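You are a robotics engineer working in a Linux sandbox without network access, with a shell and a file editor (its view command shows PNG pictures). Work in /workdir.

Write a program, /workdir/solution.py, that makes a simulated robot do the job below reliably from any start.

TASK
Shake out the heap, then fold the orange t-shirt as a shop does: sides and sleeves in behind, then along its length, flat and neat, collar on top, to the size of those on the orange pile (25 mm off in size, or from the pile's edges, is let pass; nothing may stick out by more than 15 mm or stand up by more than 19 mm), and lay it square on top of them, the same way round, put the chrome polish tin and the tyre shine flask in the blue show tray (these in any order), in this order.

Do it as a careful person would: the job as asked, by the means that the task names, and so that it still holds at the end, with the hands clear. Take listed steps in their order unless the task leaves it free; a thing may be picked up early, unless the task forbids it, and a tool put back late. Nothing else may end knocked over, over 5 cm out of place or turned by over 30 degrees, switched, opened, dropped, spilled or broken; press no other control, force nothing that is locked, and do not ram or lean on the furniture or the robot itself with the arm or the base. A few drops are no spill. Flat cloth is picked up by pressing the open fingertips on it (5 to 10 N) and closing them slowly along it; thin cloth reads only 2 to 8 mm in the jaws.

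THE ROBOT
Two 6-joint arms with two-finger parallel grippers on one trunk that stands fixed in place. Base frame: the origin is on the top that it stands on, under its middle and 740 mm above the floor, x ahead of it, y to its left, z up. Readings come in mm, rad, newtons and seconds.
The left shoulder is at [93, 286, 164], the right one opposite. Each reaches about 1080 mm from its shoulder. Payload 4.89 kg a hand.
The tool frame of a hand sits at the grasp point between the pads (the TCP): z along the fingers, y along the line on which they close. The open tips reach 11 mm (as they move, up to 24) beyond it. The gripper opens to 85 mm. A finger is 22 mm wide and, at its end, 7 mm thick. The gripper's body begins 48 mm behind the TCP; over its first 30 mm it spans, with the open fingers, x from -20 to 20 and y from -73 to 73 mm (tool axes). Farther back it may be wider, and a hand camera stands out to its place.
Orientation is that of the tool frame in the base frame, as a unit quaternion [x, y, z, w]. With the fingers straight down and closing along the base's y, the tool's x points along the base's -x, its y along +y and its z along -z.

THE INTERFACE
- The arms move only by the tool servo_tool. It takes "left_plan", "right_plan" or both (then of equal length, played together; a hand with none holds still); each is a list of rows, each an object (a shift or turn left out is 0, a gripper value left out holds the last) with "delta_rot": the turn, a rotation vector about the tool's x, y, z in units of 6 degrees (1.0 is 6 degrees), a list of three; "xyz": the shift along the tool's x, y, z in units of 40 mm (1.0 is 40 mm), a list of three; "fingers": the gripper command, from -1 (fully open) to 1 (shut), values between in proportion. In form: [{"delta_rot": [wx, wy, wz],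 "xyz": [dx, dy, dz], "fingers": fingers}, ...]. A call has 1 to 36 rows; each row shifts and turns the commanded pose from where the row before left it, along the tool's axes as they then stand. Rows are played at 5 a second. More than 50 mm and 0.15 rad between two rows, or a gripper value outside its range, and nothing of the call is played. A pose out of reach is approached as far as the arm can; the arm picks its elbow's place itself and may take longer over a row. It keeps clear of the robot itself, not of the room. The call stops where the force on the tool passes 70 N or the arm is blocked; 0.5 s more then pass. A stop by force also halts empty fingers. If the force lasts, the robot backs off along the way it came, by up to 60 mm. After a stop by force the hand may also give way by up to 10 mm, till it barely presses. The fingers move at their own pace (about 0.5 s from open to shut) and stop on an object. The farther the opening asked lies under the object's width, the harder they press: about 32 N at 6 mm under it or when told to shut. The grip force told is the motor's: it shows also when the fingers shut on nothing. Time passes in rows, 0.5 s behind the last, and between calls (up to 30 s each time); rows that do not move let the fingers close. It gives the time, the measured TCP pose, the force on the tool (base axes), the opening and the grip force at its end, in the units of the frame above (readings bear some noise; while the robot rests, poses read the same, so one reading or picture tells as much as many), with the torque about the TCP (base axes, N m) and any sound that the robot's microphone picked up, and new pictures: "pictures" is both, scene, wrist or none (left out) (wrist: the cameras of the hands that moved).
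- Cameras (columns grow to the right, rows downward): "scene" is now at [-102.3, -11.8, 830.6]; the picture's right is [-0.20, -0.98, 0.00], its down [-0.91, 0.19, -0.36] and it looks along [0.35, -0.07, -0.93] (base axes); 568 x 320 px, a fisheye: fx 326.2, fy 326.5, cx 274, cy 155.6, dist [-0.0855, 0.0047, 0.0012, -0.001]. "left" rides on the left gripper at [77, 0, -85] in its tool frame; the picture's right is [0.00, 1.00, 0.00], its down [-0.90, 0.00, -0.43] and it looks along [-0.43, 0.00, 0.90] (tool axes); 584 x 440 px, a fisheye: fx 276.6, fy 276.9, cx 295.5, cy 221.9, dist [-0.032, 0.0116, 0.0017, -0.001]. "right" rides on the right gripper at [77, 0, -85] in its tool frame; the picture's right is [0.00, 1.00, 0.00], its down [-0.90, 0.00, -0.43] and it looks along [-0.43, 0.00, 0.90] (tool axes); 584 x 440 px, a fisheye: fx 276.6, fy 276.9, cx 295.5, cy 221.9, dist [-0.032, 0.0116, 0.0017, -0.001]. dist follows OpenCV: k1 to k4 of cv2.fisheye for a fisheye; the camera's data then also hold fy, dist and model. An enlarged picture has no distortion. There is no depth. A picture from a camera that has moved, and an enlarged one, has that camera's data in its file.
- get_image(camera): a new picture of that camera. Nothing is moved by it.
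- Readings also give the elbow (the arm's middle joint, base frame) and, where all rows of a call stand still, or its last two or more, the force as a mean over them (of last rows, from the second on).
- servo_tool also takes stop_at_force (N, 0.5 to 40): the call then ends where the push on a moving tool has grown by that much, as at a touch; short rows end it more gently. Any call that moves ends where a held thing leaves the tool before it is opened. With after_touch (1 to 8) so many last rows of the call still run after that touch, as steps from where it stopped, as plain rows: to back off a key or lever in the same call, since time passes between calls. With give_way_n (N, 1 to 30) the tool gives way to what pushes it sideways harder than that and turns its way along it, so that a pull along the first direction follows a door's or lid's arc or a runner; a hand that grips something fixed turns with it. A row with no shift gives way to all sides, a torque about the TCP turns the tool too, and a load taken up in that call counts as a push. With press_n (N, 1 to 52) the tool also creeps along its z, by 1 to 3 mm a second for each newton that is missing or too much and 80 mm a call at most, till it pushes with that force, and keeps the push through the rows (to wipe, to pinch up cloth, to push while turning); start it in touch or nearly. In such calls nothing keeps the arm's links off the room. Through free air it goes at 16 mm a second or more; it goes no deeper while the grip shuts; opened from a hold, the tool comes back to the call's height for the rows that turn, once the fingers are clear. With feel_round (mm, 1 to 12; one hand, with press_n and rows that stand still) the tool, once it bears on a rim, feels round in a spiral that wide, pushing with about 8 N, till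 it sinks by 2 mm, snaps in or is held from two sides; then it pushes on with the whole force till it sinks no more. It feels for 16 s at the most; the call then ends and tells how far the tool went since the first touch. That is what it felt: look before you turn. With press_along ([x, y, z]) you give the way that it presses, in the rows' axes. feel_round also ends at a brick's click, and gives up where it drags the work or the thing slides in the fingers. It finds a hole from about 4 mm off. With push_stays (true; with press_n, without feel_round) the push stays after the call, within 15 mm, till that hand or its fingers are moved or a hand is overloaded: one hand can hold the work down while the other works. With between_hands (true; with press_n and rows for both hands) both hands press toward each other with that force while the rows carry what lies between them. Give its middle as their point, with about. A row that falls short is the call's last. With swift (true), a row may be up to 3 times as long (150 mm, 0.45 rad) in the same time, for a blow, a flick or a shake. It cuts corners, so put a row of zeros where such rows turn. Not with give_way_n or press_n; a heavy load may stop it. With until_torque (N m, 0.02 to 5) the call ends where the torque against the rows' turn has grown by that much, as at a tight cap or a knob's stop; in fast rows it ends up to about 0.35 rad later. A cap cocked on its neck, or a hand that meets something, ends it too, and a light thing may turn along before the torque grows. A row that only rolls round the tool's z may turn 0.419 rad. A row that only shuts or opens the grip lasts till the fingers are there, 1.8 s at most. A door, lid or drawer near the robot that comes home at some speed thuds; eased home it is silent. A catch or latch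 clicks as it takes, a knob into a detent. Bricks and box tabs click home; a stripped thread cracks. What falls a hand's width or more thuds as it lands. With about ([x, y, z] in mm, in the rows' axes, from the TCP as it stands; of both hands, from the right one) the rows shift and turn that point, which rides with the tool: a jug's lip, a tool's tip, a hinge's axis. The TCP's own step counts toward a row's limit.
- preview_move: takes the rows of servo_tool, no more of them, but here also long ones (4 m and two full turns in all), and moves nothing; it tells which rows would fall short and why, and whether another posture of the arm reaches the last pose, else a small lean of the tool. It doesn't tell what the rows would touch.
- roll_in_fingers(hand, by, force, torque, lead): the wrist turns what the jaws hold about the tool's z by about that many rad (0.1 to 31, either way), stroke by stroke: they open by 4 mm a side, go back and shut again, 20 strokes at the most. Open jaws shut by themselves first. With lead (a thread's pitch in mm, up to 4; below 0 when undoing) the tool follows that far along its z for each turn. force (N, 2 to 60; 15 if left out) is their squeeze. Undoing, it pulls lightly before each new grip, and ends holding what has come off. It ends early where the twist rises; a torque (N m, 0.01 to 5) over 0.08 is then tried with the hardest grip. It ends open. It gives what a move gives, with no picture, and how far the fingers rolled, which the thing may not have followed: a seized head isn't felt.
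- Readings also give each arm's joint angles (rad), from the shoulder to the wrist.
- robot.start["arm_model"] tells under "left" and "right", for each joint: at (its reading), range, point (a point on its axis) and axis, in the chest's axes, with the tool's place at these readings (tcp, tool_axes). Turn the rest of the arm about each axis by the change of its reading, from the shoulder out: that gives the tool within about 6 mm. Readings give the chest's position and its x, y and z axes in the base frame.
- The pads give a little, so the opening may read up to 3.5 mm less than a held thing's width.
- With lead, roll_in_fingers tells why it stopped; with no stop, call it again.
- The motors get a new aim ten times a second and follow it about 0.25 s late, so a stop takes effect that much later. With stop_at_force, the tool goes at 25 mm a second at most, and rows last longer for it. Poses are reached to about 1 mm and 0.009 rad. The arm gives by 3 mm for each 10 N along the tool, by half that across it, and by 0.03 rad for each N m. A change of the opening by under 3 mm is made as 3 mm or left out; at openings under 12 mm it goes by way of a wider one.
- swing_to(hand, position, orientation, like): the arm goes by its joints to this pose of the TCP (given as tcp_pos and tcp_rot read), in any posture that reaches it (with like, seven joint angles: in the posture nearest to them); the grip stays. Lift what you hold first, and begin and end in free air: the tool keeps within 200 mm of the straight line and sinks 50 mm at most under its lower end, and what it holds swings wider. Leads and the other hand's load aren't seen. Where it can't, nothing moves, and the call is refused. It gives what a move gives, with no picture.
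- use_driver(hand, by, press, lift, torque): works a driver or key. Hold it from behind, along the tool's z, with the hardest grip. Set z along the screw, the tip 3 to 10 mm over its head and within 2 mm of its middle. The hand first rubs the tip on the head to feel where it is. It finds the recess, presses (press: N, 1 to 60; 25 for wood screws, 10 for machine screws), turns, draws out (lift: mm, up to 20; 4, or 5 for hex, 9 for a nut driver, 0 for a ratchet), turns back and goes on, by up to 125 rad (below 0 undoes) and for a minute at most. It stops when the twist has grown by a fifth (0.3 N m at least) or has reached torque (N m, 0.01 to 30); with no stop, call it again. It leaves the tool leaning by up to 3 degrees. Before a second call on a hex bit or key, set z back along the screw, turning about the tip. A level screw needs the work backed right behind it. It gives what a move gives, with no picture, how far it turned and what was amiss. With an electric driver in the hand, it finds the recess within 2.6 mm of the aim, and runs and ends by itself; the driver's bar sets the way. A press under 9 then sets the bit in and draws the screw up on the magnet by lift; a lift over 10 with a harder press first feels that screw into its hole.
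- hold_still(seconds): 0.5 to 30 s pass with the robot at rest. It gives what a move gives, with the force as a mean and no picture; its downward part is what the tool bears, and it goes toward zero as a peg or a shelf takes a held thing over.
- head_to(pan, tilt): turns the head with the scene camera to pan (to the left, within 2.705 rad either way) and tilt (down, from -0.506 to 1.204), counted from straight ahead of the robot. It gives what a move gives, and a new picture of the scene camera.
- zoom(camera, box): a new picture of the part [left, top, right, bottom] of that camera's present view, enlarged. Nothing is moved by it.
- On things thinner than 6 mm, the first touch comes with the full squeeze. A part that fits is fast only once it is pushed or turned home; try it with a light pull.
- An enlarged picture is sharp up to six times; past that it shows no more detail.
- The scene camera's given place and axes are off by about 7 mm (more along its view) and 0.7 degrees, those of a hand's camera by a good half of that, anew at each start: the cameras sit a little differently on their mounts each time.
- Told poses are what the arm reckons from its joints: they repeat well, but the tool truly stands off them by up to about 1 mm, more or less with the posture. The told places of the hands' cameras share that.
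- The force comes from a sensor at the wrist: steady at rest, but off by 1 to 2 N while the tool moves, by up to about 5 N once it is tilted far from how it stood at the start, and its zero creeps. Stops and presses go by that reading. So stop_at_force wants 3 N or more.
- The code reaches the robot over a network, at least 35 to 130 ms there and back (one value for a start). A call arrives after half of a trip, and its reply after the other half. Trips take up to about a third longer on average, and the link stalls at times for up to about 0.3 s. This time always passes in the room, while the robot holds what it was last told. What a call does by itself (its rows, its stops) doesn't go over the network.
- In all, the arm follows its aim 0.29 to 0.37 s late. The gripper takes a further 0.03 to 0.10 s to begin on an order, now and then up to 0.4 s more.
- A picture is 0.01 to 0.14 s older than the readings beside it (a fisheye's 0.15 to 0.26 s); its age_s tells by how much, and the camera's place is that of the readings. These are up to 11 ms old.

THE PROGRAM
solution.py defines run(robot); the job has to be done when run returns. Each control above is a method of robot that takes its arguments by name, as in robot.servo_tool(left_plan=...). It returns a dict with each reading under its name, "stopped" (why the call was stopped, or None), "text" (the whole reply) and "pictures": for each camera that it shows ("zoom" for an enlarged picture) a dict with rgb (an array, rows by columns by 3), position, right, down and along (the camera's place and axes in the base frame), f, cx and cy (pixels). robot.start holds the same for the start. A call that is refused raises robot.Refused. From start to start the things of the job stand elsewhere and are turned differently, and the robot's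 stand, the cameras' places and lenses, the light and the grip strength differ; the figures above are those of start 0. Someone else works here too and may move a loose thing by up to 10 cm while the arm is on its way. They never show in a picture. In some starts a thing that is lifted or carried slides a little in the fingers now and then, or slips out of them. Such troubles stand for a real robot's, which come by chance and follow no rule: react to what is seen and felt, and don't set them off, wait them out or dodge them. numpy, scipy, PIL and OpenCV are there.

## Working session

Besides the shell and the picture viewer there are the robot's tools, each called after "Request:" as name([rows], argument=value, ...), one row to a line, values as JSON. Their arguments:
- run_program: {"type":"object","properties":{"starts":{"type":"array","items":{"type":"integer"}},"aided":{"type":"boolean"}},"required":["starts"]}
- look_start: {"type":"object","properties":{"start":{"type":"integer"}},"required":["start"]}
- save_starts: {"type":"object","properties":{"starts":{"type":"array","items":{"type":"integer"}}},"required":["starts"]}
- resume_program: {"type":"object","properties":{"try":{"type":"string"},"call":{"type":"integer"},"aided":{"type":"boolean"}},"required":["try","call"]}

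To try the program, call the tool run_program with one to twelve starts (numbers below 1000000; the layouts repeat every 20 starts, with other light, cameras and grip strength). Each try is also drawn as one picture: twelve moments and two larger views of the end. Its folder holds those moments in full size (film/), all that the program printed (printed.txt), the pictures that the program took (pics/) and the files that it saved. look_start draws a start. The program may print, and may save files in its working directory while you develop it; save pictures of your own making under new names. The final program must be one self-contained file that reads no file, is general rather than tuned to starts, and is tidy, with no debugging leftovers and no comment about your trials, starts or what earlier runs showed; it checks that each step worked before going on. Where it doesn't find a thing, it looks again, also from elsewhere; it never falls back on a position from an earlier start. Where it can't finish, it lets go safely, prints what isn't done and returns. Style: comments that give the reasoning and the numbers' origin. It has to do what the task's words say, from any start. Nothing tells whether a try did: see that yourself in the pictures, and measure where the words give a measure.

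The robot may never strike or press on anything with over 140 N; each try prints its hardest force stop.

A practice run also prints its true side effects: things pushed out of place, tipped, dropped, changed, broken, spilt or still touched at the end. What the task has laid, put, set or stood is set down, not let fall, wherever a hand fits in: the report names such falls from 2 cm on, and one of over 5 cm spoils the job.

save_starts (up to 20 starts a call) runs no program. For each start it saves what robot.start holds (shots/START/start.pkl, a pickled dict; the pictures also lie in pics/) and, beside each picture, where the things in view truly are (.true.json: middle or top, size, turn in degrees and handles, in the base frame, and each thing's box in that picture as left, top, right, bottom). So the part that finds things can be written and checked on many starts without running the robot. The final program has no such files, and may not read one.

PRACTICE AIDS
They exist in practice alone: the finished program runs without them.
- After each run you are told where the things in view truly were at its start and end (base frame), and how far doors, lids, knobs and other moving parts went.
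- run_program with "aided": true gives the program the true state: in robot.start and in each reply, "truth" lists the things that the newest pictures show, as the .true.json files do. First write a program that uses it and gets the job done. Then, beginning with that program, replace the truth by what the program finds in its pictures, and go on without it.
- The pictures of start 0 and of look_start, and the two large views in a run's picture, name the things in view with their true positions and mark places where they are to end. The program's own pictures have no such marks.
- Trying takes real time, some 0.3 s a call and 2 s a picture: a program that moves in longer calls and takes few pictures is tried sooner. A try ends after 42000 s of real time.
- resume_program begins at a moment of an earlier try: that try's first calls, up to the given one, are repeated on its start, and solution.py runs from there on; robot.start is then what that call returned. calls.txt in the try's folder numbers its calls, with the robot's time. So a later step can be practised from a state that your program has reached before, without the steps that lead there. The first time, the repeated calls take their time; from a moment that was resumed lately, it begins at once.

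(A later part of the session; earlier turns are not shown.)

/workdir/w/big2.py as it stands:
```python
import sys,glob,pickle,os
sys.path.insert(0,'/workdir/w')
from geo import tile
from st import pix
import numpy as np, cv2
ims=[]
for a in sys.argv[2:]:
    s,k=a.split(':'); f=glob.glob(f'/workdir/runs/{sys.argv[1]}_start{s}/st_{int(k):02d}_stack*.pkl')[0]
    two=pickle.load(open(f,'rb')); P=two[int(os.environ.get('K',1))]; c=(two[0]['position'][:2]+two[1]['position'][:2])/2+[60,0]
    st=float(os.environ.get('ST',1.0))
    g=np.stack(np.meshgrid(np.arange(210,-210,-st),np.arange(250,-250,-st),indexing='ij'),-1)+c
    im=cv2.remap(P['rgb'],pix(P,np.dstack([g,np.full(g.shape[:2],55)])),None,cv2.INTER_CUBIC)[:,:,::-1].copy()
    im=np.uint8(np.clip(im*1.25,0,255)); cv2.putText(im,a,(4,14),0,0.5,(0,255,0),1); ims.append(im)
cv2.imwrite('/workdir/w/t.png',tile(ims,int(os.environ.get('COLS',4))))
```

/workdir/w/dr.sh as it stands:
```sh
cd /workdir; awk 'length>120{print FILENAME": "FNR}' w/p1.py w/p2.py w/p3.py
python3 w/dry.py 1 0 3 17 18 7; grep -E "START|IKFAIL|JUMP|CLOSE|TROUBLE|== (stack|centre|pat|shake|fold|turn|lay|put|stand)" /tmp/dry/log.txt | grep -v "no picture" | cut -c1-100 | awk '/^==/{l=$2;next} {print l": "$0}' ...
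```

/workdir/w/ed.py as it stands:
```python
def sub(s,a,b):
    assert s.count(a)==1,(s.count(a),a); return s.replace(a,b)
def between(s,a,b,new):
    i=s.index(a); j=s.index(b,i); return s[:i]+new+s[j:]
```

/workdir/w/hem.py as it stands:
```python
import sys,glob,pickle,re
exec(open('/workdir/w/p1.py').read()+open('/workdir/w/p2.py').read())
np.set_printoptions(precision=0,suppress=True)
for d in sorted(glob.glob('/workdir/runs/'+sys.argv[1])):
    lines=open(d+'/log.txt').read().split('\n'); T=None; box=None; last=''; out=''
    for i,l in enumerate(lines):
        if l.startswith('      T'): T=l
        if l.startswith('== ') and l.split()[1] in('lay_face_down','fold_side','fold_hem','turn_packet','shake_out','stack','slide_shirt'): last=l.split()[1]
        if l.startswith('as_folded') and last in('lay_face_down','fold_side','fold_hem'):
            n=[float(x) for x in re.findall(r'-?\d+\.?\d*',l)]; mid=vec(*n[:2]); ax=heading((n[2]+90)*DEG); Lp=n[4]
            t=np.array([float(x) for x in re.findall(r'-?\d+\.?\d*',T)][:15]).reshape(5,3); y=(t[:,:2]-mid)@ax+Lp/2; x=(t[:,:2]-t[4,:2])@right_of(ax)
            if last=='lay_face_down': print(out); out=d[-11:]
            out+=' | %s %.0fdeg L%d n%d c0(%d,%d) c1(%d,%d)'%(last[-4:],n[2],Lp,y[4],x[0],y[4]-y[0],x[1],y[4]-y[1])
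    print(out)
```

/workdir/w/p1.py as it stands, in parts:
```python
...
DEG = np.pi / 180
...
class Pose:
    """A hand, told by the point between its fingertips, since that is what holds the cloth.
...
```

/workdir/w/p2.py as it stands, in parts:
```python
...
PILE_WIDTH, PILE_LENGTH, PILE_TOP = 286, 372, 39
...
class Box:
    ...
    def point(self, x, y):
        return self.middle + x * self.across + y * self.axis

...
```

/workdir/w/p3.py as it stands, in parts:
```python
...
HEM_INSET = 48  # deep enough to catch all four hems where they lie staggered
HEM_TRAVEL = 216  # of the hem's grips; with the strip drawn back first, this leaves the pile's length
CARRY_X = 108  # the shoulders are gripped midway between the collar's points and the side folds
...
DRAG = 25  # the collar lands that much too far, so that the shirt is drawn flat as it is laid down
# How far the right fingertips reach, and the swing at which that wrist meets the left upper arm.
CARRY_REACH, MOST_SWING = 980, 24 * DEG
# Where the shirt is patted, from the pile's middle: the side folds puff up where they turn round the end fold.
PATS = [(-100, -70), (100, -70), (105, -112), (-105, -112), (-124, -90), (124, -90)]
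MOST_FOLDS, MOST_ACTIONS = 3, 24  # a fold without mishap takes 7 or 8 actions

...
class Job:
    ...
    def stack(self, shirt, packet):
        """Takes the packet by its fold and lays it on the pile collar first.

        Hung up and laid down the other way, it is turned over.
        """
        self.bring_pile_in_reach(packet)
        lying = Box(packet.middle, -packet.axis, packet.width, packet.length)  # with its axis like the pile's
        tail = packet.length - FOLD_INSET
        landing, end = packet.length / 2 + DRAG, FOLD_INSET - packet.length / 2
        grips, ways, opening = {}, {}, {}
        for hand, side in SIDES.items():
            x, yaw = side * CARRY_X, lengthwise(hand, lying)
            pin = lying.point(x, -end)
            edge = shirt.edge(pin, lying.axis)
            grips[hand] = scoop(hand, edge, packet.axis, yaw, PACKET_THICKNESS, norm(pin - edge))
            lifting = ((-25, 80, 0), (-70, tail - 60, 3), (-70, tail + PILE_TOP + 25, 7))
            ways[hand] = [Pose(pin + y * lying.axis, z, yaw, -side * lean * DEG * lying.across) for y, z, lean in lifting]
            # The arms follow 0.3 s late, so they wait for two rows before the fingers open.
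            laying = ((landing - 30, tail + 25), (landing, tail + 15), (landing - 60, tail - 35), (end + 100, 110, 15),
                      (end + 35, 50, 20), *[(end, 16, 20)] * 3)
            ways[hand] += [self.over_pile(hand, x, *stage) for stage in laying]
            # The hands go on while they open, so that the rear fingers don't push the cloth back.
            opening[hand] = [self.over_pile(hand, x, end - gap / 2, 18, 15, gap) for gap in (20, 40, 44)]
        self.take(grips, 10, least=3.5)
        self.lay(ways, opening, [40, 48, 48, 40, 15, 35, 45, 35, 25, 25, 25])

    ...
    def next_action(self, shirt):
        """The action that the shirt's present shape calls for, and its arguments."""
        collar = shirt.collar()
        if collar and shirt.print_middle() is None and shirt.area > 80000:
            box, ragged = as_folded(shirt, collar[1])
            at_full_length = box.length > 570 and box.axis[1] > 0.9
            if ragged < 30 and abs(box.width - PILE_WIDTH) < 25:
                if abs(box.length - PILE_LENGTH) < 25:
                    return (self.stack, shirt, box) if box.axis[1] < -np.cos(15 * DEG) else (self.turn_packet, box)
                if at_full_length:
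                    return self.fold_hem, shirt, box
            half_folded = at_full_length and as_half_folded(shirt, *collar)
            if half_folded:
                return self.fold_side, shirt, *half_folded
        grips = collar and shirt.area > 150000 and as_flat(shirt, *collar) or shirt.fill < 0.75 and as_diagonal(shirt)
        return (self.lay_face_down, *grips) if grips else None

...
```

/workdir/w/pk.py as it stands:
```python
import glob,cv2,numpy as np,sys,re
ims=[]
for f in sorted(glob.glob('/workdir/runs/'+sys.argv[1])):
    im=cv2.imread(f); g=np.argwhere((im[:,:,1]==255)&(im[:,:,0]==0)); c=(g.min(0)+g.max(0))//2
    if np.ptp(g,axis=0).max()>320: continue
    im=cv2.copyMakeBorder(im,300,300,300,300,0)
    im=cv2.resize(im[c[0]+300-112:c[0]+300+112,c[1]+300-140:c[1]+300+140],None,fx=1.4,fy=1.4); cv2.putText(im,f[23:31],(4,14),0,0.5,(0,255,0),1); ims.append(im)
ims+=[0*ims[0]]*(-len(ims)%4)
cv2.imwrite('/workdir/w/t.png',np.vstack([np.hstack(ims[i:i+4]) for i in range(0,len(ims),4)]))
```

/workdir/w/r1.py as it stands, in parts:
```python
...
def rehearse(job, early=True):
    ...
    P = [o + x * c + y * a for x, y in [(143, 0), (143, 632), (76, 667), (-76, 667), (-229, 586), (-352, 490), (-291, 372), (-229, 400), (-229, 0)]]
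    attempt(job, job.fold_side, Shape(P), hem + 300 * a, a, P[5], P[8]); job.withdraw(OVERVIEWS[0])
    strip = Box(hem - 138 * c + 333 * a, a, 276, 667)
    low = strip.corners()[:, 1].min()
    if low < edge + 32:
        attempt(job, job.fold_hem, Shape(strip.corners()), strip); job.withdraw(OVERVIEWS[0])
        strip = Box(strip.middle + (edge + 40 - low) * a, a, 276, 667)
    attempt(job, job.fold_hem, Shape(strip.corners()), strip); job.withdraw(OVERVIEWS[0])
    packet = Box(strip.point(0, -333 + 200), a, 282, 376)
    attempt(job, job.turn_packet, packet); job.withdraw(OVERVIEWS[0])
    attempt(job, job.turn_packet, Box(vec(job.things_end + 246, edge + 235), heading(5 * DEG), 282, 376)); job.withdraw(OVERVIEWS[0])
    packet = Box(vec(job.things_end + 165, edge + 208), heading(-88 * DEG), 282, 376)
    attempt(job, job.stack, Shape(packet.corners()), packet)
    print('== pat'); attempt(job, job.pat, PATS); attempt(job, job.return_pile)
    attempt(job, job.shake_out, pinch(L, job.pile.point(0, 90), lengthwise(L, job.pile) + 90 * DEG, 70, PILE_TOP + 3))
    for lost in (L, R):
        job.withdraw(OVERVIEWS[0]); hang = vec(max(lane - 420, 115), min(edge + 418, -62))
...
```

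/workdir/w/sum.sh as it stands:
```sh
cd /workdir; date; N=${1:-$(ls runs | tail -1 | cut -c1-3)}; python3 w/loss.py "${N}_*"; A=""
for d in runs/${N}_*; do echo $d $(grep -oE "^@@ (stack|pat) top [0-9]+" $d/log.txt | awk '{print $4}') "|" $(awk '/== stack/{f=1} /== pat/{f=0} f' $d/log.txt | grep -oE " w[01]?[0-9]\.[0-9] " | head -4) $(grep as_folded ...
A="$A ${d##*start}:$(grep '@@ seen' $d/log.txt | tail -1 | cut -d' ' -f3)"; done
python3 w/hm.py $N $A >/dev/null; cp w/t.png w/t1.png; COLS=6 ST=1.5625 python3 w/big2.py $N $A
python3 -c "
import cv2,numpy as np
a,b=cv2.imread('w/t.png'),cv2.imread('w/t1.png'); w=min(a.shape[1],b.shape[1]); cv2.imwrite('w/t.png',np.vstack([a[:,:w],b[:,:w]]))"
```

```bash
cd /workdir && bash w/sum.sh 025; cat runs/025_start44/log.txt | cut -c1-220 | tail -80
```

```text
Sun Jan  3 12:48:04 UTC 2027
025_start44 L 377 fold->neck 353 neck-hem [55. 78.] | after fold -179 neck 192 fold->neck 371 neck-hem [ 92 111]
025_start46 L 377 fold->neck 354 neck-hem [74. 63.] | after fold -186 neck 193 fold->neck 379 neck-hem [109  89]
025_start50 L 369 fold->neck 352 neck-hem [69. 60.] | after fold -180 neck 194 fold->neck 374 neck-hem [104  80]
025_start56 L 374 fold->neck 357 neck-hem [89. 68.] | after fold -181 neck 196 fold->neck 377 neck-hem [134  93]
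025_start60 L 366 fold->neck 343 neck-hem [72. 53.] | after fold -171 neck 195 fold->neck 366 neck-hem [102  81]
025_start63 L 370 fold->neck 350 neck-hem [87. 56.] | after fold -176 neck 195 fold->neck 371 neck-hem [113  98]
runs/025_start44 48 43 39 37 | w7.2 w8.4 w6.4 w7.5 -181.9deg 285x377) 9 collar off 17
seen 13 True [-144.6 -184.2] [151.1 187.6] size [295.7 371.9] top 38.0 med 26.0 hump [ 72.7 -11. ] None
centre [7, -10, 13] corners [[-137, -169, 20], [152, -158, 10], [-122, 166, 0], [143, 173, -12]] neck [-8, 185, 2] own [[-61, 99, 4], [93, 80, 4], [11, 101, 1], [13, 68, 22]] pile err [-2, 4] -0.0
runs/025_start46 37 35 34 32 | w7.7 w8.4 w6.7 w7.9 -181.5deg 284x377) 10 collar off 1
seen 12 True [-148.8 -186.1] [147.8 186.6] size [296.6 372.7] top 32.0 med 24.0 hump [84.4 69.9] None
centre [-1, -8, 11] corners [[-134, -167, 12], [141, -166, 11], [-139, 163, 2], [132, 185, -21]] neck [6, 192, -4] own [[-77, 90, 6], [58, 104, 5], [-6, 66, 5], [-29, 83, 4]] pile err [-3, 5] -0.1
runs/025_start50 43 42 35 34 | w7.6 w8.1 w6.5 w6.8 -182.5deg 275x369) 10 collar off -2
seen 13 True [-152.3 -183.4] [140.6 188.7] size [292.9 372. ] top 36.0 med 24.0 hump [-78.9  50.7] None
centre [-6, -1, 12] corners [[-135, -165, 23], [143, -151, 18], [-156, 160, -1], [123, 198, -3]] neck [-8, 193, -12] own [[-50, 96, 5], [70, 116, 6], [-24, 80, 2], [-38, 86, 17]] pile err [-3, 5] -0.3
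runs/025_start56 40 39 34 33 | w8.1 w8.9 w6.8 w8.1 -181.9deg 286x374) 8 collar off -4
seen 13 True [-143.  -183.9] [151.3 180.1] size [294.3 364. ] top 30.0 med 20.0 hump [-60.9  21.1] None
centre [-1, -3, 12] corners [[-129, -172, 24], [150, -153, 16], [-125, 180, -6], [128, 193, -22]] neck [-1, 195, -14] own [[-53, 66, 8], [69, 104, 7], [16, 79, 5], [-35, 89, 3]] pile err [-5, 2] 0.2
runs/025_start60 40 39 33 33 | w8.0 w9.0 w7.7 w7.0 -180.9deg 279x366) 9 collar off 8
seen 13 True [-147.  -177.1] [145.9 186.9] size [292.9 364. ] top 36.0 med 26.0 hump [-76.9  33.8] None
centre [3, -2, 12] corners [[-134, -155, 14], [142, -163, 10], [-122, 178, 5], [146, 178, -14]] neck [2, 193, -7] own [[-51, 92, 7], [69, 115, 5], [-12, 82, 15], [-7, 81, 21]] pile err [-1, 2] 0.1
runs/025_start63 44 44 38 36 | w7.6 w8.7 w6.0 w7.6 -181.5deg 281x370) 5 collar off -1
seen 13 True [-150.2 -176.9] [145.7 185.6] size [295.9 362.6] top 36.0 med 24.0 hump [60.9 45.7] None
centre [0, 5, 12] corners [[-145, -155, 19], [136, -154, 15], [-148, 173, -25], [140, 191, -18]] neck [26, 195, -21] own [[-54, 86, 4], [59, 98, 7], [2, 67, 19], [-14, 96, 3]] pile err [-4, 6] -0.1
155 servo_tool 22 wall 126.2 t=308.5 | L [818.5  53.9   6.4] y-1 l19 w85.0 g0 F[-1.9  2.6 -1.2] 
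      T [[917, 100, 43], [1068, 66, 43], [989, 94, 40], [987, 62, 60]] [977, 181, 41] 0.31 76.0
156 servo_tool  4 wall  10.0 t=311.0 | L [793.6  53.2  89.5] y-1 l19 w85.0 g0 F[ 0.3  2.8 -0.8] 
      T [[917, 100, 43], [1068, 66, 43], [989, 94, 40], [987, 62, 60]] [977, 181, 41] 0.31 77.0
== find_pile ([970.3   9.6], 49) min 40.6
157 servo_tool  5 wall   1.4 t=312.9 | L [984.4   7.5 441. ] y0 l0 w85.0 g0 F[-0.4  1.7  0.4] | R [  59.9 -480.7  389.9] y45 l0 w85.0 g0 F[-0.3 -0.4 -0.3] 
158 hold_still  0 wall   1.0 t=314.1 
159 zoom        0 wall   0.8 
  -> find_pile Box([972.6   6.1] -5.4deg 286x372)
== put_in_tray (find_flask, 44, 55, 52, 1) min 40.6
== locate (find_tray, [ 200.8 -110.3], 260) min 40.6
160 servo_tool  6 wall   1.5 t=316.2 | R [254.4 -55.5 259.7] y45 l0 w85.0 g0 F[ 0.1 -0.8  0.4] 
161 hold_still  0 wall   0.8 t=317.3 
162 zoom        0 wall   0.6 
  -> locate Box([ 202.9 -113.8] -15.9deg 133x175)
== locate (find_flask, [ 141.7 -377.9], 170) min 40.7
163 servo_tool  4 wall   1.8 t=319.9 | R [ 196.5 -322.1  167.6] y45 l0 w85.0 g0 F[-0.1 -0.4  0.4] 
164 hold_still  0 wall   0.7 t=321.0 
165 zoom        0 wall   0.6 
166 servo_tool  2 wall   0.8 t=322.4 | R [ 221.5 -297.5  169.9] y44 l0 w85.0 g0 F[-0.2 -0.6  0. ] 
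167 hold_still  0 wall   0.7 t=323.5 
168 zoom        0 wall   0.6 
  -> locate Box([ 168.8 -350.3] 48.8deg 30x44)
169 servo_tool  3 wall   1.1 t=325.0 | R [ 169.4 -350.5  123.7] y49 l0 w85.0 g0 F[-0.1 -0.4  0.5] 
170 servo_tool  4 wall   2.7 t=328.6 | R [ 169.5 -350.4   54.1] y48 l0 w85.0 g0 F[-0.4 -0.2  0.3] 
171 servo_tool  4 wall   1.3 t=330.2 | R [ 168.  -349.8   55.7] y48 l0 w44.1 g19 F[-0.2 -0.8  0.3] 
172 servo_tool 12 wall   3.6 t=333.5 | R [212.1 -77.6  98.5] y74 l0 w44.1 g19 F[-0.1 -1.2 -0.7] 
173 servo_tool  7 wall   3.4 t=336.5 | R [212.7 -77.5  52. ] y74 l0 w44.1 g19 F[ 0.3 -0.6  0.6] stopped in row 7 (right hand): the force on the tool changed by as much as was asked; the commanded pose now lies on the row
174 servo_tool  3 wall   1.3 t=337.9 | R [212.6 -77.6  51.8] y74 l0 w64.4 g0 F[-0.1 -0.8  0.3] 
== locate (find_tray, [ 202.9 -113.8], 260) min 41.0
175 servo_tool  3 wall   1.0 t=339.3 | R [256.8 -59.2 259.1] y45 l0 w85.0 g0 F[-0.6 -0.8 -0.3] 
176 hold_still  0 wall   0.7 t=340.4 
177 zoom        0 wall   0.6 
  -> locate Box([ 202.5 -113.7] -15.8deg 133x175)
== locate (find_flask, [212.6 -77.6], 170) min 41.0
178 servo_tool  2 wall   0.9 t=341.8 | R [267.4 -22.3 170.7] y44 l0 w85.0 g0 F[ 0.1 -0.7  0.3] 
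179 hold_still  0 wall   0.8 t=342.9 
180 zoom        0 wall   0.8 
  -> locate Box([211.6 -78.2] 75.4deg 28x42)
== put_in_tray (find_tin, 52, 22, 38, -1) min 41.1
== locate (find_tray, [ 202.5 -113.7], 260) min 41.1
181 servo_tool  2 wall   0.9 t=344.2 | R [256.7 -60.  259.3] y45 l0 w85.0 g0 F[-0.1 -0.7 -0.2] 
182 hold_still  0 wall   0.7 t=345.3 
183 zoom        0 wall   0.6 
  -> locate Box([ 202.7 -114. ] -15.8deg 133x175)
== locate (find_tin, [ 141.7 -377.9], 170) min 41.1
184 servo_tool  4 wall   1.1 t=347.1 | R [ 193.8 -323.2  170.1] y45 l0 w85.0 g0 F[-0.6 -0.6  0.2] 
185 hold_still  0 wall   0.7 t=348.2 
186 zoom        0 wall   0.6 
187 servo_tool  2 wall   1.7 t=350.9 | R [ 162.7 -364.9  170.6] y45 l0 w85.0 g0 F[-0.4 -0.5  0. ] 
188 hold_still  0 wall   0.8 t=351.9 
189 zoom        0 wall   0.6 
  -> locate Box([ 109.7 -416.9] 0.0deg 52x52)
190 servo_tool  5 wall   1.9 t=354.9 | R [ 109.9 -417.3  123.2] y73 l0 w85.0 g0 F[-0.4 -0.7  0.4] 
191 servo_tool  6 wall   3.3 t=359.8 | R [ 109.5 -416.1   21.5] y74 l0 w85.0 g0 F[ 0.2 -0.6  0.1] 
192 servo_tool  4 wall   1.4 t=361.3 | R [ 109.5 -416.2   22.7] y74 l0 w50.8 g18 F[ 0.4 -0.6 -1.2] 
193 servo_tool 11 wall   4.3 t=365.2 | R [ 191.8 -151.1   51.1] y74 l0 w50.8 g18 F[-0.5 -0.8 -1.1] 
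194 servo_tool  6 wall   2.7 t=367.9 | R [ 191.6 -151.    13.4] y74 l0 w50.8 g18 F[-0.8 -0.8  0.2] stopped in row 6 (right hand): the force on the tool changed by as much as was asked; the commanded pose now lies on the 
195 servo_tool  3 wall   1.3 t=369.3 | R [ 191.3 -151.1   12.7] y74 l0 w72.8 g0 F[-0.8 -0.5  0.2] 
== locate (find_tray, [ 202.7 -114. ], 260) min 41.5
196 servo_tool  4 wall   1.1 t=370.9 | R [257.5 -60.1 259.8] y45 l0 w85.0 g0 F[-0.1 -0.2 -0.2] 
197 hold_still  0 wall   0.8 t=372.0 
198 zoom        0 wall   0.6 
  -> locate Box([ 202.7 -113.9] -15.6deg 133x175)
== locate (find_tin, [ 191.3 -151.1], 170) min 41.5
199 servo_tool  2 wall   0.8 t=373.3 | R [246.1 -95.  170.6] y45 l0 w85.0 g0 F[-0.4 -0.4  0.2] 
200 hold_still  0 wall   0.7 t=374.4 
201 zoom        0 wall   0.7 
  -> locate Box([ 190.3 -152.1] 0.0deg 52x52)
== put_down () min 41.6
202 servo_tool  2 wall   1.6 t=376.9 | L [984.6   7.9 440.1] y0 l0 w85.0 g0 F[0.2 1.8 0.3] | R [245.9 -95.1 170.3] y45 l0 w85.0 g0 F[-0.2 -0.5 -0.1] 
203 servo_tool  7 wall   1.7 t=379.4 | L [ 459.1 -130.4  619.6] y0 l0 w85.0 g0 F[ 0.4  1.9 -0.9] | R [  59.1 -479.6  389.3] y44 l0 w85.0 g0 F[-0.1 -0.8 -0.2] 
shift [3. 5. 2.] edges -501.0 319.5 things_end 286 lane 550 flask_end 218 Box([970.3   9.6] -1.7deg 286x372)
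   truth white washing tub Box([ 990.7 -365.6] 0.0deg 290x220) max u 1136
   truth folded orange t-shirt Box([965.9  -4.2] -6.0deg 286x372) max u 1128
   truth polish board Box([ 140.7 -381.1] -42.0deg 100x170) max u 235
   truth tyre shine flask Box([212.8 -75.7] -16.0deg 44x30) max u 238
   truth chrome polish tin Box([ 192.3 -148.5] -42.0deg 52x52) max u 229
   truth blue show tray Box([ 204.4 -111. ] -16.0deg 130x170) max u 290
@@ END top 38.0 centre [9, -10, 13] corners [[-134, -171, 20], [155, -156, 9], [-123, 165, 1], [144, 176, -14]] neck [-8, 185, 2] own [[-59, 98, 4], [95, 80, 4], [13, 100, 1], [14, 68, 21]] pile err [7, 10] 0.6
```

View /workdir/w/t.png

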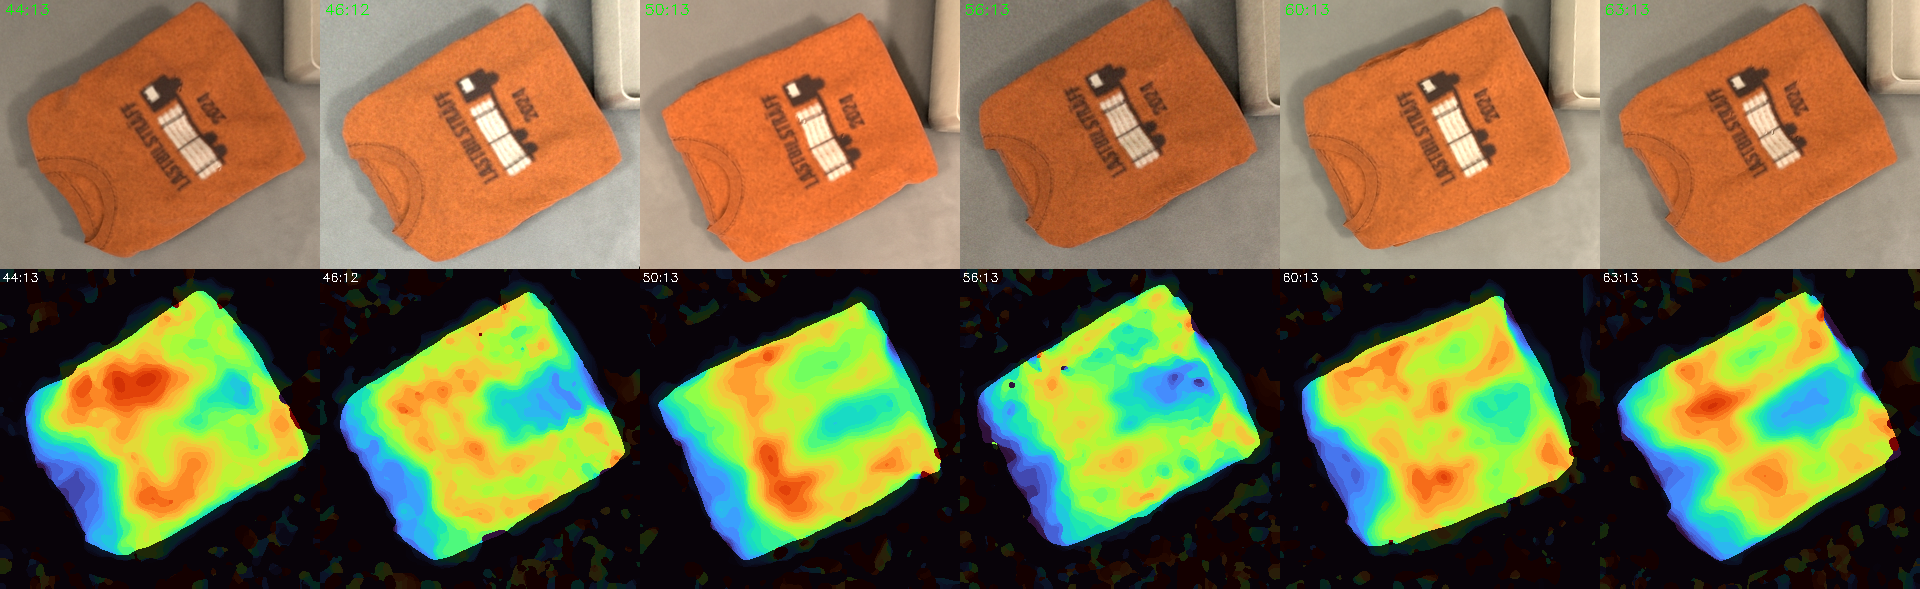

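```bash
cd /workdir && awk '/== fold_hem/{f=1} /== return_pile/{f=0} f' runs/025_start63/log.txt | grep -v "^      T" | grep -vE "hold_still|zoom|get_image" | cut -c1-200; python3 w/hem.py '025_*'
```

```text
== fold_hem (Blob(Box([622.1 -64.9] 0.5deg 295x666) area 183998 fill 0.94), Box([617.4 -64.7] -0.1deg 282x664)) min 20.1
== slide_shirt (((P, P))) min 20.1
 61 servo_tool  8 wall   5.4 t=126.9 | L [615.4  81.1  11.7] y-89 l0 w0.0 g31 F[ 0.1 -0.1  0.1] 
 62 servo_tool  3 wall  15.2 t=128.2 | L [615.6  80.9   5.8] y-89 l0 w0.0 g31 F[-1.1  0.4  3.4] 
 63 servo_tool  3 wall  16.6 t=129.6 | L [618.6 143.8   5.6] y-90 l0 w0.0 g32 F[ 0.1 -2.6  7. ] 
 64 servo_tool  2 wall  12.9 t=130.7 | L [617.9 144.6  67.7] y-90 l0 w0.0 g31 F[-0.1 -0.1 -0.1] 
== find_shirt () min 20.9
 65 servo_tool  7 wall   2.6 t=134.1 | L [ 461.9 -130.3  619.3] y0 l0 w85.0 g0 F[-0.2  0.4  0.2] | R [  60.4 -480.   390.9] y45 l0 w84.9 g0 F[0.9 1.1 0.7] 
  -> find_shirt Blob(Box([623.7 -16.5] 0.2deg 289x685) area 186171 fill 0.94)
print None collar [array([615. , 324.5]), array([0., 1.])]
as_folded Box([620.4 -16.1] -0.8deg 278x682) 16 collar off -10
== fold_hem (Blob(Box([623.7 -16.5] 0.2deg 289x685) area 186171 fill 0.94), Box([620.4 -16.1] -0.8deg 278x682)) min 21.0
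 69 servo_tool 10 wall   2.3 t=138.3 | L [ 711.6 -342.6   56.4] y179 l4 w62.3 g0 F[-0.3  0.1 -0.3] | R [ 516.6 -346.3   53.8] y-1 l4 w62.1 g0 F[0.1 1.1 0.8] 
 70 servo_tool  2 wall   7.8 t=139.5 | L [ 713.5 -344.     2.7] y178 l4 w62.8 g1 F[-1.8  0.6  4.5] | R [ 518.8 -344.3    2.3] y0 l4 w62.1 g0 F[1.6 1.  1.4] 
 71 servo_tool  7 wall 112.8 t=146.9 | L [ 713.4 -314.4    3.4] y179 l26 w5.5 g5 F[-1.8 -1.6  5. ] | R [ 519.3 -316.8    2.9] y0 l25 w6.9 g7 F[ 1.5 -0.4  4.6] 
 74 servo_tool 31 wall  98.2 t=154.3 | L [717.1  -8.7  68.8] y179 l12 w55.2 g0 F[-0.2  0.4 -0.2] | R [522.1 -17.9  67.9] y0 l12 w54.7 g0 F[1.3 1.  0. ] 
== find_shirt () min 24.8
 75 servo_tool 11 wall   7.5 t=157.6 | L [ 460.3 -132.3  619.9] y0 l0 w85.0 g0 F[-0.3  0.6 -0.2] | R [  60.8 -480.2  389.7] y45 l0 w84.9 g0 F[1.3 1.6 0.2] 
 78 servo_tool  4 wall   1.4 t=160.6 | L [ 634.4 -162.1  439.7] y0 l0 w85.0 g0 F[0.1 0.1 0.1] | R [  60.2 -480.   389.7] y45 l0 w85.0 g0 F[0.3 1.1 0.9] 
  -> find_shirt Blob(Box([ 616.5 -153.2] 0.0deg 294x376) area 99308 fill 0.90)
print None collar [array([611.2,  31.2]), array([0.1, 1. ])]
as_folded Box([ 612.5 -151.5] -0.1deg 281x372) 11 collar off -1
== turn_packet (Box([ 612.5 -151.5] -0.1deg 281x372)) min 25.0
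== slide_shirt (((P, P, P, P, P, P, P, P), (P, P, P, P, P, P, P, P))) min 25.0
 82 servo_tool  9 wall   8.9 t=164.7 | L [606.3 -84.5  13.4] y-85 l10 w0.0 g31 F[-0.1  0.1  0.7] | R [ 616.8 -255.6    9. ] y95 l10 w0.0 g28 F[0.9 0.6 0.8] 
 83 servo_tool  3 wall  22.7 t=166.0 | L [606.1 -84.9   7.5] y-85 l10 w0.0 g31 F[0.2 0.4 2.8] | R [ 617.2 -255.2    4.3] y95 l9 w0.0 g28 F[1.1 1.3 5.8] 
 84 servo_tool 14 wall  70.9 t=169.7 | L [ 647.3 -151.6    6.5] y-177 l9 w0.0 g31 F[-0.3  2.7  8.5] | R [ 479.5 -156.2    4.2] y1 l9 w0.0 g28 F[ 1.3 -1.1  9.8] 
 85 servo_tool  2 wall  19.4 t=170.9 | L [ 647.2 -151.9   67.3] y-177 l10 w0.0 g31 F[-0.4  0.2  0.2] | R [ 477.9 -155.    65.8] y1 l9 w0.0 g28 F[0.6 1.1 0.5] 
== find_shirt () min 27.1
 86 servo_tool 11 wall   5.8 t=174.1 | L [ 461.2 -131.2  619.4] y0 l0 w84.9 g0 F[-0.1 -0.1 -0.5] | R [  60.5 -478.   391.3] y44 l0 w85.0 g0 F[1.1 0.8 0.3] 
 89 servo_tool  4 wall   1.2 t=176.9 | L [ 590.5 -156.6  440.1] y0 l0 w84.9 g0 F[0.1 0.1 0.1] | R [  59.4 -480.3  390. ] y45 l0 w85.0 g0 F[1.1 0.8 0.3] 
  -> find_shirt Blob(Box([ 579.4 -159.7] 89.3deg 286x372) area 97573 fill 0.91)
print None collar [array([ 763.5, -156.2]), array([ 1., -0.])]
as_folded Box([ 580.5 -156.7] -90.6deg 277x370) 7 collar off -3
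== turn_packet (Box([ 580.5 -156.7] -90.6deg 277x370)) min 27.2
== slide_shirt (((P, P, P, P, P, P, P, P, P), (P, P, P, P, P, P, P, P, P))) min 27.2
 93 servo_tool  9 wall   8.4 t=180.9 | L [557.7 -71.1  12.8] y-85 l10 w0.0 g27 F[-0.2  0.2  0.9] | R [ 569.6 -240.8   13.5] y94 l10 w0.0 g26 F[1.6 1.1 2.3] 
 94 servo_tool  3 wall  23.1 t=182.3 | L [558.  -73.    8.8] y-85 l9 w0.0 g27 F[-0.6  1.5  5.9] | R [ 569.9 -240.    10.1] y94 l10 w0.0 g25 F[1.3 1.  3.5] 
 95 servo_tool 16 wall  78.4 t=186.3 | L [ 585.1 -167.3   10.7] y-177 l9 w0.0 g27 F[0.5 0.4 1.6] | R [ 418.3 -173.4    7.9] y2 l10 w0.0 g26 F[ 4.7  2.8 16.3] 
 96 servo_tool  2 wall  19.6 t=187.4 | L [ 584.6 -166.8   69.5] y-177 l9 w0.0 g27 F[-0.1  0.4  0.5] | R [ 415.8 -173.6   61.4] y2 l9 w0.0 g25 F[1.3 1.3 0.5] 
== find_shirt () min 29.4
 97 servo_tool 11 wall   3.2 t=190.5 | L [ 460.8 -130.   619.9] y0 l0 w85.0 g0 F[-0.6  0.3 -0.3] | R [  60.3 -479.9  389.9] y44 l0 w85.0 g0 F[1.2 1.2 0.4] 
100 servo_tool  4 wall   1.3 t=193.4 | L [ 521.1 -176.9  439.7] y0 l0 w85.0 g0 F[-0.4  0.1  0.1] | R [  60.4 -480.4  390. ] y44 l0 w85.0 g0 F[0.3 0.6 0.1] 
  -> find_shirt Blob(Box([ 498.7 -185.3] -2.7deg 291x371) area 98628 fill 0.91)
print None collar [array([ 498.8, -370. ]), array([-0.1, -1. ])]
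as_folded Box([ 502.2 -187.5] -181.5deg 281x370) 5 collar off -1
== stack (Blob(Box([ 498.7 -185.3] -2.7deg 291x371) area 98628 fill 0.91), Box([ 502.2 -187.5] -181.5deg 281x370)) min 29.5
== find_pile ([940.8  68.4]) min 29.5
104 servo_tool  6 wall   1.6 t=197.0 | L [957.8  68.  440.1] y0 l0 w85.0 g0 F[-0.5  0.5 -0.1] | R [  60.  -479.4  389.7] y45 l0 w85.0 g0 F[ 1.8  0.5 -0.3] 
  -> find_pile Box([940.8  69. ] -1.2deg 286x372)
== slide_pile (Box([803.8  40.3] 24.9deg 286x372)) min 29.6
107 servo_tool  5 wall   1.8 t=200.2 | L [1120.5  116.9   70.6] y0 l0 w85.0 g0 F[0.  0.  0.1] 
108 servo_tool 18 wall  12.9 t=211.6 | L [921.6 153.1   9.2] y24 l0 w85.0 g0 F[ 0.8 -0.2  0.5] 
109 servo_tool  4 wall   2.2 t=213.1 | L [944.3 164.2  90.1] y24 l0 w85.0 g0 F[ 0.1  0.3 -0.5] 
== find_pile ([803.8  40.3]) min 29.9
110 servo_tool  4 wall   1.7 t=214.8 | L [820.9  40.  439.6] y0 l0 w85.0 g0 F[-0.3  0.1 -0.3] | R [  59.7 -480.2  390.5] y44 l0 w85.0 g0 F[0.7 1.4 0.4] 
  -> find_pile Box([799.5  39.5] 27.9deg 286x372)
== slide_pile (Box([786.3  32.5] 27.9deg 286x372)) min 30.0
113 servo_tool  5 wall   1.6 t=217.8 | L [955.1 122.7  69.5] y27 l0 w85.0 g0 F[0.1 0.3 0.7] 
114 servo_tool 10 wall   7.1 t=222.8 | L [921.9 104.8   9.2] y27 l0 w85.0 g0 F[ 0.8  0.9 -0.1] 
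115 servo_tool  3 wall   4.1 t=224.2 | L [944.1 115.6  89.8] y27 l0 w85.0 g0 F[-0.1  0.2  0.2] 
== find_pile ([786.9  32.9]) min 30.2
116 servo_tool  4 wall   1.2 t=225.7 | L [803.8  31.9 439.6] y0 l0 w85.0 g0 F[-0.2  0.1 -0.5] | R [  60.  -480.1  389.6] y44 l0 w85.0 g0 F[0.8 0.6 0.6] 
  -> find_pile Box([784.8  26. ] 29.9deg 286x372)
119 servo_tool 10 wall   2.2 t=229.9 | L [612.7 -20.1  59.7] y178 l9 w45.3 g0 F[-0.4  0.2  0.2] | R [396.9  -8.5  60.4] y-1 l0 w56.4 g0 F[0.  0.8 0. ] 
120 servo_tool  2 wall  10.7 t=231.0 | L [614.6 -20.    4.9] y178 l9 w45.5 g1 F[-1.3  0.5  4.5] | R [399.   -8.6   8.4] y-1 l0 w56.4 g0 F[0.5 1.9 3.4] 
121 servo_tool  6 wall 143.1 t=237.8 | L [614.7 -37.6   6.4] y178 l27 w7.6 g25 F[-0.6  2.   9.6] | R [399.1 -30.2   7.2] y-1 l0 w8.7 g14 F[1.5 3.5 6.5] 
124 servo_tool 36 wall 158.5 t=247.0 | L [922.3   2.9 103.9] y-150 l20 w6.0 g21 F[-2.1 -0.4  0. ] | R [ 734.8 -104.7  103.3] y35 l35 w7.6 g11 F[2.2 2.6 0.3] 
125 servo_tool  9 wall  53.4 t=250.4 | L [962.2 -66.7  96.8] y-150 l16 w44.4 g0 F[-0.3  0.1  0. ] | R [ 773.8 -173.2   96.7] y35 l39 w43.7 g0 F[ 2.   2.4 -0.4] 
126 servo_tool 10 wall   2.5 t=253.4 | L [800.3 -38.4 440. ] y0 l0 w84.9 g0 F[0. 0. 0.] | R [  60.  -478.7  387.8] y45 l0 w85.0 g0 F[0.9 0.9 0.6] 
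129 servo_tool  3 wall   1.5 t=256.2 | L [801.5  91.1 440.2] y0 l0 w84.9 g0 F[-0.1  0.1  0.2] | R [  60.2 -481.3  389.7] y45 l0 w85.0 g0 F[ 0.9  0.6 -0.2] 
@@ seen 10 True [-149.9 -176. ] [145.9 187.5] size [295.8 363.4] top 46.0 med 30.0 hump [65.9 54.4] it doesn't lie flat
@@ stack top 44.0 centre [-1, 6, 15] corners [[-145, -154, 21], [132, -154, 16], [-149, 174, -25], [139, 192, -15]] neck [26, 195, -22] own [[-54, 82, 2], [61, 97, 9], [3, 66, 20], [-15, 95, 3]] pile 
== pat (((-100, -70), (100, -70), (105, -112), (-105, -112), (-124, -90), (124, -90))) min 36.7
132 servo_tool  5 wall   2.7 t=261.5 | L [732.6 -84.5 189.8] y29 l0 w84.9 g0 F[ 0.2  0.5 -0.3] | R [  58.6 -480.1  389.7] y44 l0 w85.0 g0 F[1.1 0.6 0.1] 
133 servo_tool  4 wall  10.9 t=263.0 | L [734.1 -85.   48.7] y29 l0 w85.0 g2 F[-0.6  0.4  8.7] 
134 servo_tool  9 wall  28.1 t=265.6 | L [906.3  16.6  46.9] y30 l0 w85.0 g3 F[-2.5  0.9 13.1] 
135 servo_tool  7 wall  28.2 t=267.7 | L [931.5 -18.8  45.6] y30 l0 w85.0 g3 F[-2.2  1.6 16.6] 
136 servo_tool  9 wall  26.8 t=270.3 | L [ 748.9 -123.1   46.8] y29 l0 w85.0 g3 F[-2.2  0.6 16.9] 
137 servo_tool  7 wall  25.8 t=272.4 | L [ 722.3 -113.9   45.4] y29 l0 w85.0 g3 F[-2.6 -0.4 21.1] 
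138 servo_tool  9 wall  28.1 t=275.0 | L [938.   10.9  45.7] y29 l0 w85.0 g3 F[-2.6  0.5 21.2] 
139 servo_tool  3 wall  17.5 t=276.3 | L [935.5   9.7  97.8] y29 l0 w84.9 g0 F[ 0.1  0.1 -0.3] 
140 servo_tool  4 wall   1.2 t=277.9 | L [802.5 -38.5 440.3] y0 l0 w84.9 g0 F[-0.1 -0.4  0.1] | R [  59.9 -479.8  390.9] y44 l0 w85.0 g0 F[ 0.3  1.1 -0.1] 
143 servo_tool  3 wall   1.2 t=280.6 | L [802.   91.2 439.9] y0 l0 w84.9 g0 F[ 0.4 -0.1  0.3] | R [  59.5 -480.1  389.3] y45 l0 w85.0 g0 F[0.4 0.6 0.5] 
@@ seen 11 True [-150.3 -176.7] [146.5 185.5] size [296.9 362.1] top 46.0 med 28.0 hump [64.4 59.9] it doesn't lie flat
@@ pat top 44.0 centre [1, 5, 14] corners [[-145, -156, 19], [136, -154, 14], [-148, 174, -24], [139, 192, -18]] neck [26, 195, -20] own [[-53, 82, 2], [62, 96, 8], [3, 65, 20], [-14, 95, 3]] pile err
== pat (((49.41949089001581, 13.850891333974062), (79.41949089001581, 13.850891333974062))) min 39.6
146 servo_tool  4 wall   2.4 t=285.2 | L [820.1  63.8 189.8] y29 l0 w84.9 g0 F[0.  0.  0.1] | R [  60.2 -479.6  389.9] y45 l0 w85.0 g0 F[0.4 1.  0.1] 
147 servo_tool  4 wall  11.4 t=286.8 | L [821.5  62.8  49.7] y30 l0 w85.0 g3 F[-1.3  0.4 13.4] 
148 servo_tool  7 wall  32.1 t=288.9 | L [846.9  78.6  47.7] y29 l0 w85.0 g4 F[-2.8  2.9 21. ] 
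149 servo_tool  3 wall  18.6 t=290.1 | L [846.   76.9  99. ] y30 l0 w84.9 g0 F[-0.2  0.1  0. ] stopped in row 3 (left hand): the held thing left the tool; the commanded pose is now the measured one
150 servo_tool  1 wall   2.1 t=291.0 | L [846.9  77.6 106.9] y30 l0 w84.9 g0 F[-0.3 -0.1 -0.2] 
151 servo_tool  4 wall   1.1 t=292.5 | L [800.3 -39.7 439.9] y0 l0 w84.9 g0 F[-0.2 -0.1 -0.1] | R [  59.7 -480.2  390.1] y45 l0 w85.0 g0 F[0.8 0.6 0.1] 
154 servo_tool  3 wall   1.1 t=295.1 | L [802.2  90.6 439.8] y0 l0 w84.9 g0 F[ 0.2 -0.2 -0.3] | R [  60.4 -479.8  390.5] y45 l0 w85.0 g0 F[-0.1  0.6  1. ] 
@@ seen 12 True [-149.9 -177.1] [145.7 183.8] size [295.7 360.9] top 38.0 med 26.0 hump [-59.4  41.1] None
@@ pat top 38.0 centre [0, 5, 13] corners [[-145, -156, 18], [136, -154, 15], [-149, 172, -24], [140, 191, -19]] neck [26, 195, -21] own [[-53, 82, 2], [59, 98, 7], [3, 66, 20], [-14, 95, 3]] pile err
== pat (((-74.42069236594887, -4.900348921782005), (-44.420692365948874, -4.900348921782005))) min 40.8
157 servo_tool  5 wall   2.1 t=299.4 | L [721.4 -14.6 190.4] y29 l0 w84.9 g0 F[0.1 0.1 0.1] | R [  60.1 -480.   389.2] y44 l0 w85.0 g0 F[0.5 1.3 1. ] 
158 servo_tool  4 wall   9.5 t=300.9 | L [723.5 -15.3  48.1] y29 l0 w85.0 g3 F[-1.6  1.3 10.2] 
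159 servo_tool  7 wall  24.9 t=303.1 | L [748.1   0.1  46.3] y29 l0 w85.0 g4 F[-4.2  2.1 14.6] 
160 servo_tool  3 wall  15.7 t=304.4 | L [748.3  -1.3 102.2] y29 l0 w84.9 g0 F[ 0.1 -0.1 -0.5] 
161 servo_tool  4 wall   1.1 t=306.0 | L [801.7 -37.4 439.9] y0 l0 w84.9 g0 F[-0.2  0.2 -0.6] | R [  60. -480.  390.] y45 l0 w85.0 g0 F[0.5 1.2 0.1] 
164 servo_tool  3 wall   1.0 t=308.7 | L [801.4  91.5 439.7] y0 l0 w84.9 g0 F[-0.1 -0.4 -0.2] | R [  59.6 -480.4  389.8] y45 l0 w85.0 g0 F[-0.1  0.9 -0.9] 
@@ seen 13 True [-150.2 -176.9] [145.7 185.6] size [295.9 362.6] top 36.0 med 24.0 hump [60.9 45.7] None
@@ pat top 36.0 centre [0, 5, 12] corners [[-145, -155, 19], [136, -154, 15], [-148, 173, -25], [140, 191, -18]] neck [26, 195, -21] own [[-54, 86, 4], [59, 98, 7], [2, 67, 19], [-14, 96, 3]] pile err

025_start44 | down 2deg L687 n659 c0(1,665) c1(-279,635) | side -0deg L687 n662 c0(27,660) c1(-57,640) | _hem 2deg L379 n353 c0(52,52) c1(-70,78)

025_start46 | down 4deg L687 n659 c0(-1,654) c1(-278,640) | side -2deg L681 n659 c0(60,647) c1(-49,656) | _hem 3deg L378 n355 c0(58,71) c1(-42,63)

025_start50 | down 3deg L686 n658 c0(-14,667) c1(-282,643) | side -3deg L680 n658 c0(44,658) c1(-52,657) | _hem 2deg L371 n349 c0(29,67) c1(-37,59)

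025_start56 | down 5deg L682 n653 c0(-4,654) c1(-271,641) | side -2deg L675 n654 c0(58,647) c1(-59,659) | _hem 1deg L376 n356 c0(60,87) c1(-44,67)

025_start60 | down 3deg L688 n660 c0(-26,646) c1(-284,639) | side -2deg L684 n662 c0(20,637) c1(-56,653) | _hem -1deg L368 n344 c0(20,68) c1(-49,53)

025_start63 | down 6deg L675 n642 c0(-30,637) c1(-275,644) | side -0deg L664 n642 c0(27,629) c1(-52,656) | _hem -0deg L372 n350 c0(71,84) c1(-39,55)
```

```bash
cd /workdir && python3 w/pk.py '025_*/v_*fold_hem*'; ls runs/025_start44
```

```text
calls.txt
film
film.png
g_05_left.png
g_05_right.png
g_08_left.png
g_08_right.png
log.pkl
log.txt
pics
printed.txt
s_02_after_x.png
s_03_after_lay_diagonal.png
s_04_after_lay_face_down.png
s_05_after_fold_side.png
s_06_after_fold_hem.png
s_07_after_turn_packet.png
s_08_after_turn_packet.png
s_09_stack3.png
solution.py
st_01_stack.pkl
st_10_stack.pkl
st_11_stack.pkl
st_12_stack.pkl
st_13_stack.pkl
v_02_x.png
v_03_lay_diagonal.png
v_04_lay_face_down.png
v_05_fold_side.png
v_06_fold_hem.png
v_07_turn_packet.png
v_08_turn_packet.png
```

```bash
cd /workdir && cp w/p3.py w/p3_025.py && python3 - <<'E'
exec(open('w/ed.py').read())
s=open('w/p3.py').read()
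s=between(s,"HEM_TRAVEL = 216","# How far the right fingertips reach",'''HEM_TRAVEL = 260  # of the hem's grips; with the strip drawn back first, this leaves PACKET_LENGTH
FOLD_INSET = 40  # the packet's fold is gripped that deep,
FOLD_ROLL = 22  # which rolls it over, and so makes the shirt about half of that longer
PACKET_LENGTH = PILE_LENGTH - FOLD_ROLL
CARRY_X = 108  # the fold is gripped 35 from each side, where the fingers get all eight sheets
DRAG = 25  # the collar lands that much too far, so that the shirt is drawn flat as it is laid down
''')
s=between(s,"# Where the shirt is patted","MOST_FOLDS,",'''# Where the shirt is patted, from the pile's middle: over the sleeves, and where the side folds turn round the end fold.
PATS = [(side * x, y) for side in (-1, 1) for x, y in ((80, 36), (60, -6), (75, -31), (105, -112), (120, -85))]
''')
s=sub(s,'''        tail = packet.length - FOLD_INSET
        landing, end = packet.length / 2 + DRAG, FOLD_INSET - packet.length / 2
''','''        half = (packet.length + FOLD_ROLL) / 2
        landing, end = half + DRAG, FOLD_INSET - 6 - half  # let go, the fold's loop rounds out and takes up 6
        tail = half - end
''')
s=sub(s,"pin = lying.point(x, -end)","pin = lying.point(x, packet.length / 2 - FOLD_INSET)")
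s=sub(s,'''            ways[hand] = [Pose(pin + y * lying.axis, z, yaw, -side * lean * DEG * lying.across) for y, z, lean in lifting]
''','''            inward = -side * lying.across
            ways[hand] = [Pose(pin + y * lying.axis, z, yaw, lean * DEG * inward) for y, z, lean in lifting]
''')
s=sub(s,"if abs(box.length - PILE_LENGTH) < 25:","if abs(box.length - PACKET_LENGTH) < 25:")
open('w/p3.py','w').write(s)
r=open('w/r1.py').read().replace('282, 376','282, 352').replace('-333 + 200','-333 + 212'); open('w/r1.py','w').write(r)
E
bash w/dr.sh; cat w/dry.py | head -90
```

```text
: START 1
stand_up: START 0
fold_hem:    CLOSE 74 upper w2 row 23 of 33
stand_up: START 3
lay_face_down:    JUMP left 3 [ 0.3  0.1 -0.2 -0.1  0.   0.7]
lay_face_down:    JUMP left 4 [ 0.3  0.1 -0.2 -0.1  0.   0.7]
stack:    CLOSE 74 upper grip row 10 of 10
stack:    CLOSE 70 upper w2 row 2 of 2
stack:    CLOSE 70 upper w2 row 1 of 7
shake_out:    JUMP left 2 [ 0.3  0.1 -0.1 -0.   0.   0.7]
stand_up: START 17
stand_up: START 18
stand_up: START 7
# kinematic dry run of the rehearsal: a fake robot that follows the rows with IK
import sys,pickle,os,numpy as np
from scipy.spatial.transform import Rotation as Rot
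os.makedirs('/tmp/dry',exist_ok=True); os.chdir('/tmp/dry')
K={}; exec(open('/workdir/w/lib0.py').read().replace("'log.txt'","'x.txt'"),K)
S={}; exec(''.join(open(f'/workdir/w/{n}.py').read() for n in ('p1','p2','p3','hx','r1')),S); globals().update({k:v for k,v in S.items() if k!='print' and not k.startswith('__')})
C={'__name__':'c'}; exec(open('/workdir/w/clear.py').read(),C)
class Fake:
    Refused=KeyError
    def __init__(s,n):
        s.start=pickle.load(open(f'/workdir/shots/{n}/start.pkl','rb')); s.st={k:v for k,v in s.start.items() if k not in('pictures','text')}
        s.arm={h:K['Arm'](s.start['arm_model'][h],np.array(s.start['chest position'])) for h in('left','right')}
        s.q={h:s.arm[h].at.copy() for h in s.arm}; s.t=0
    def servo_tool(s,left_plan=None,right_plan=None,swift=False,**k):
        Q={h:[s.q[h]] for h in s.q}
        for h,pl in(('left',left_plan),('right',right_plan)):
            if not pl: continue
            p=np.array(s.st[h+'_tcp_pos']); R=Rot.from_quat(s.st[h+'_tcp_rot'])
            for i,r in enumerate(pl):
                d=np.array(r['xyz'])*40; w=np.array(r['delta_rot'])*np.radians(6); f=3 if swift else 1
                assert np.linalg.norm(d)<=50*f and np.linalg.norm(w)<=.15*f,(d,w)
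                p=p+R.apply(d); R=R*Rot.from_rotvec(w); q=s.arm[h].ik(p,R,s.q[h])
                if 'fingers' in r: s.st[h+'_grip_width']=max(4,(1-r['fingers'])*42.5)
                if q is None: S['print']('   IKFAIL',h,i,B3(p).round(),s.q[h].round(2))
                else:
                    if np.abs(q-s.q[h]).max()>0.7: S['print']('   JUMP',h,i,(q-s.q[h]).round(2))
                    s.q[h]=q
                Q[h].append(s.q[h])
            s.st[h+'_joint angles']=list(s.q[h]); s.st[h+'_tcp_pos']=list(p); s.st[h+'_tcp_rot']=list(R.as_quat())
        c=min((C['clearance'](Q['left'][min(i,len(Q['left'])-1)],Q['right'][min(i,len(Q['right'])-1)]),i) for i in range(max(map(len,Q.values()))))
        if c[0][0]<75: S['print']('   CLOSE %.0f %s %s'%c[0],'row',c[1],'of',len(left_plan or right_plan))
        s.t+=0.2*len(left_plan or right_plan)+.6; s.st['time_s']=round(s.t,1)
        return dict(s.st,text='',stopped=None)
LAY={1:(-495,275,921,4,14),0:(-445,258,850,21,0),3:(-395,337,941,70,-1),17:(-495,240,815,-23,-6),18:(-495,337,916,-4,-17),7:(-495,320,947,-23,4)}
class Heap:
    outline=np.array([[480.,-170],[600,-300],[650,-200]]); middle=np.array([600.,-230])
    def inward(s,p): return np.array([0.9,-0.43])
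for n in map(int,sys.argv[1:]):
    S['print']('START',n); e,te,pu,pv,py=LAY[n]
    job=Job(Logged(Fake(n))); job.notes=[]; job.right_edge=e; job.left_edge=e+810; job.things_end=te; job.flask_end=te-100; job.home=job.pile=Box(vec(pu,pv),heading((90+py)*DEG),286,372)
    job.heap=Heap(); job.tray=Box(vec(187,-131),heading(117*DEG),130,170)
    def pic(h): raise Trouble('no picture')
    job.picture=pic
    sp=job.slide_pile
    def slide(goal): sp(goal); job.true=goal
    def fp(near,top=0,beside=None): job.withdraw(Pose(near+vec(17,0),440,0)); return job.true
    job.true=job.pile; job.slide_pile=slide; job.find_pile=fp
    rehearse(job,False)
```

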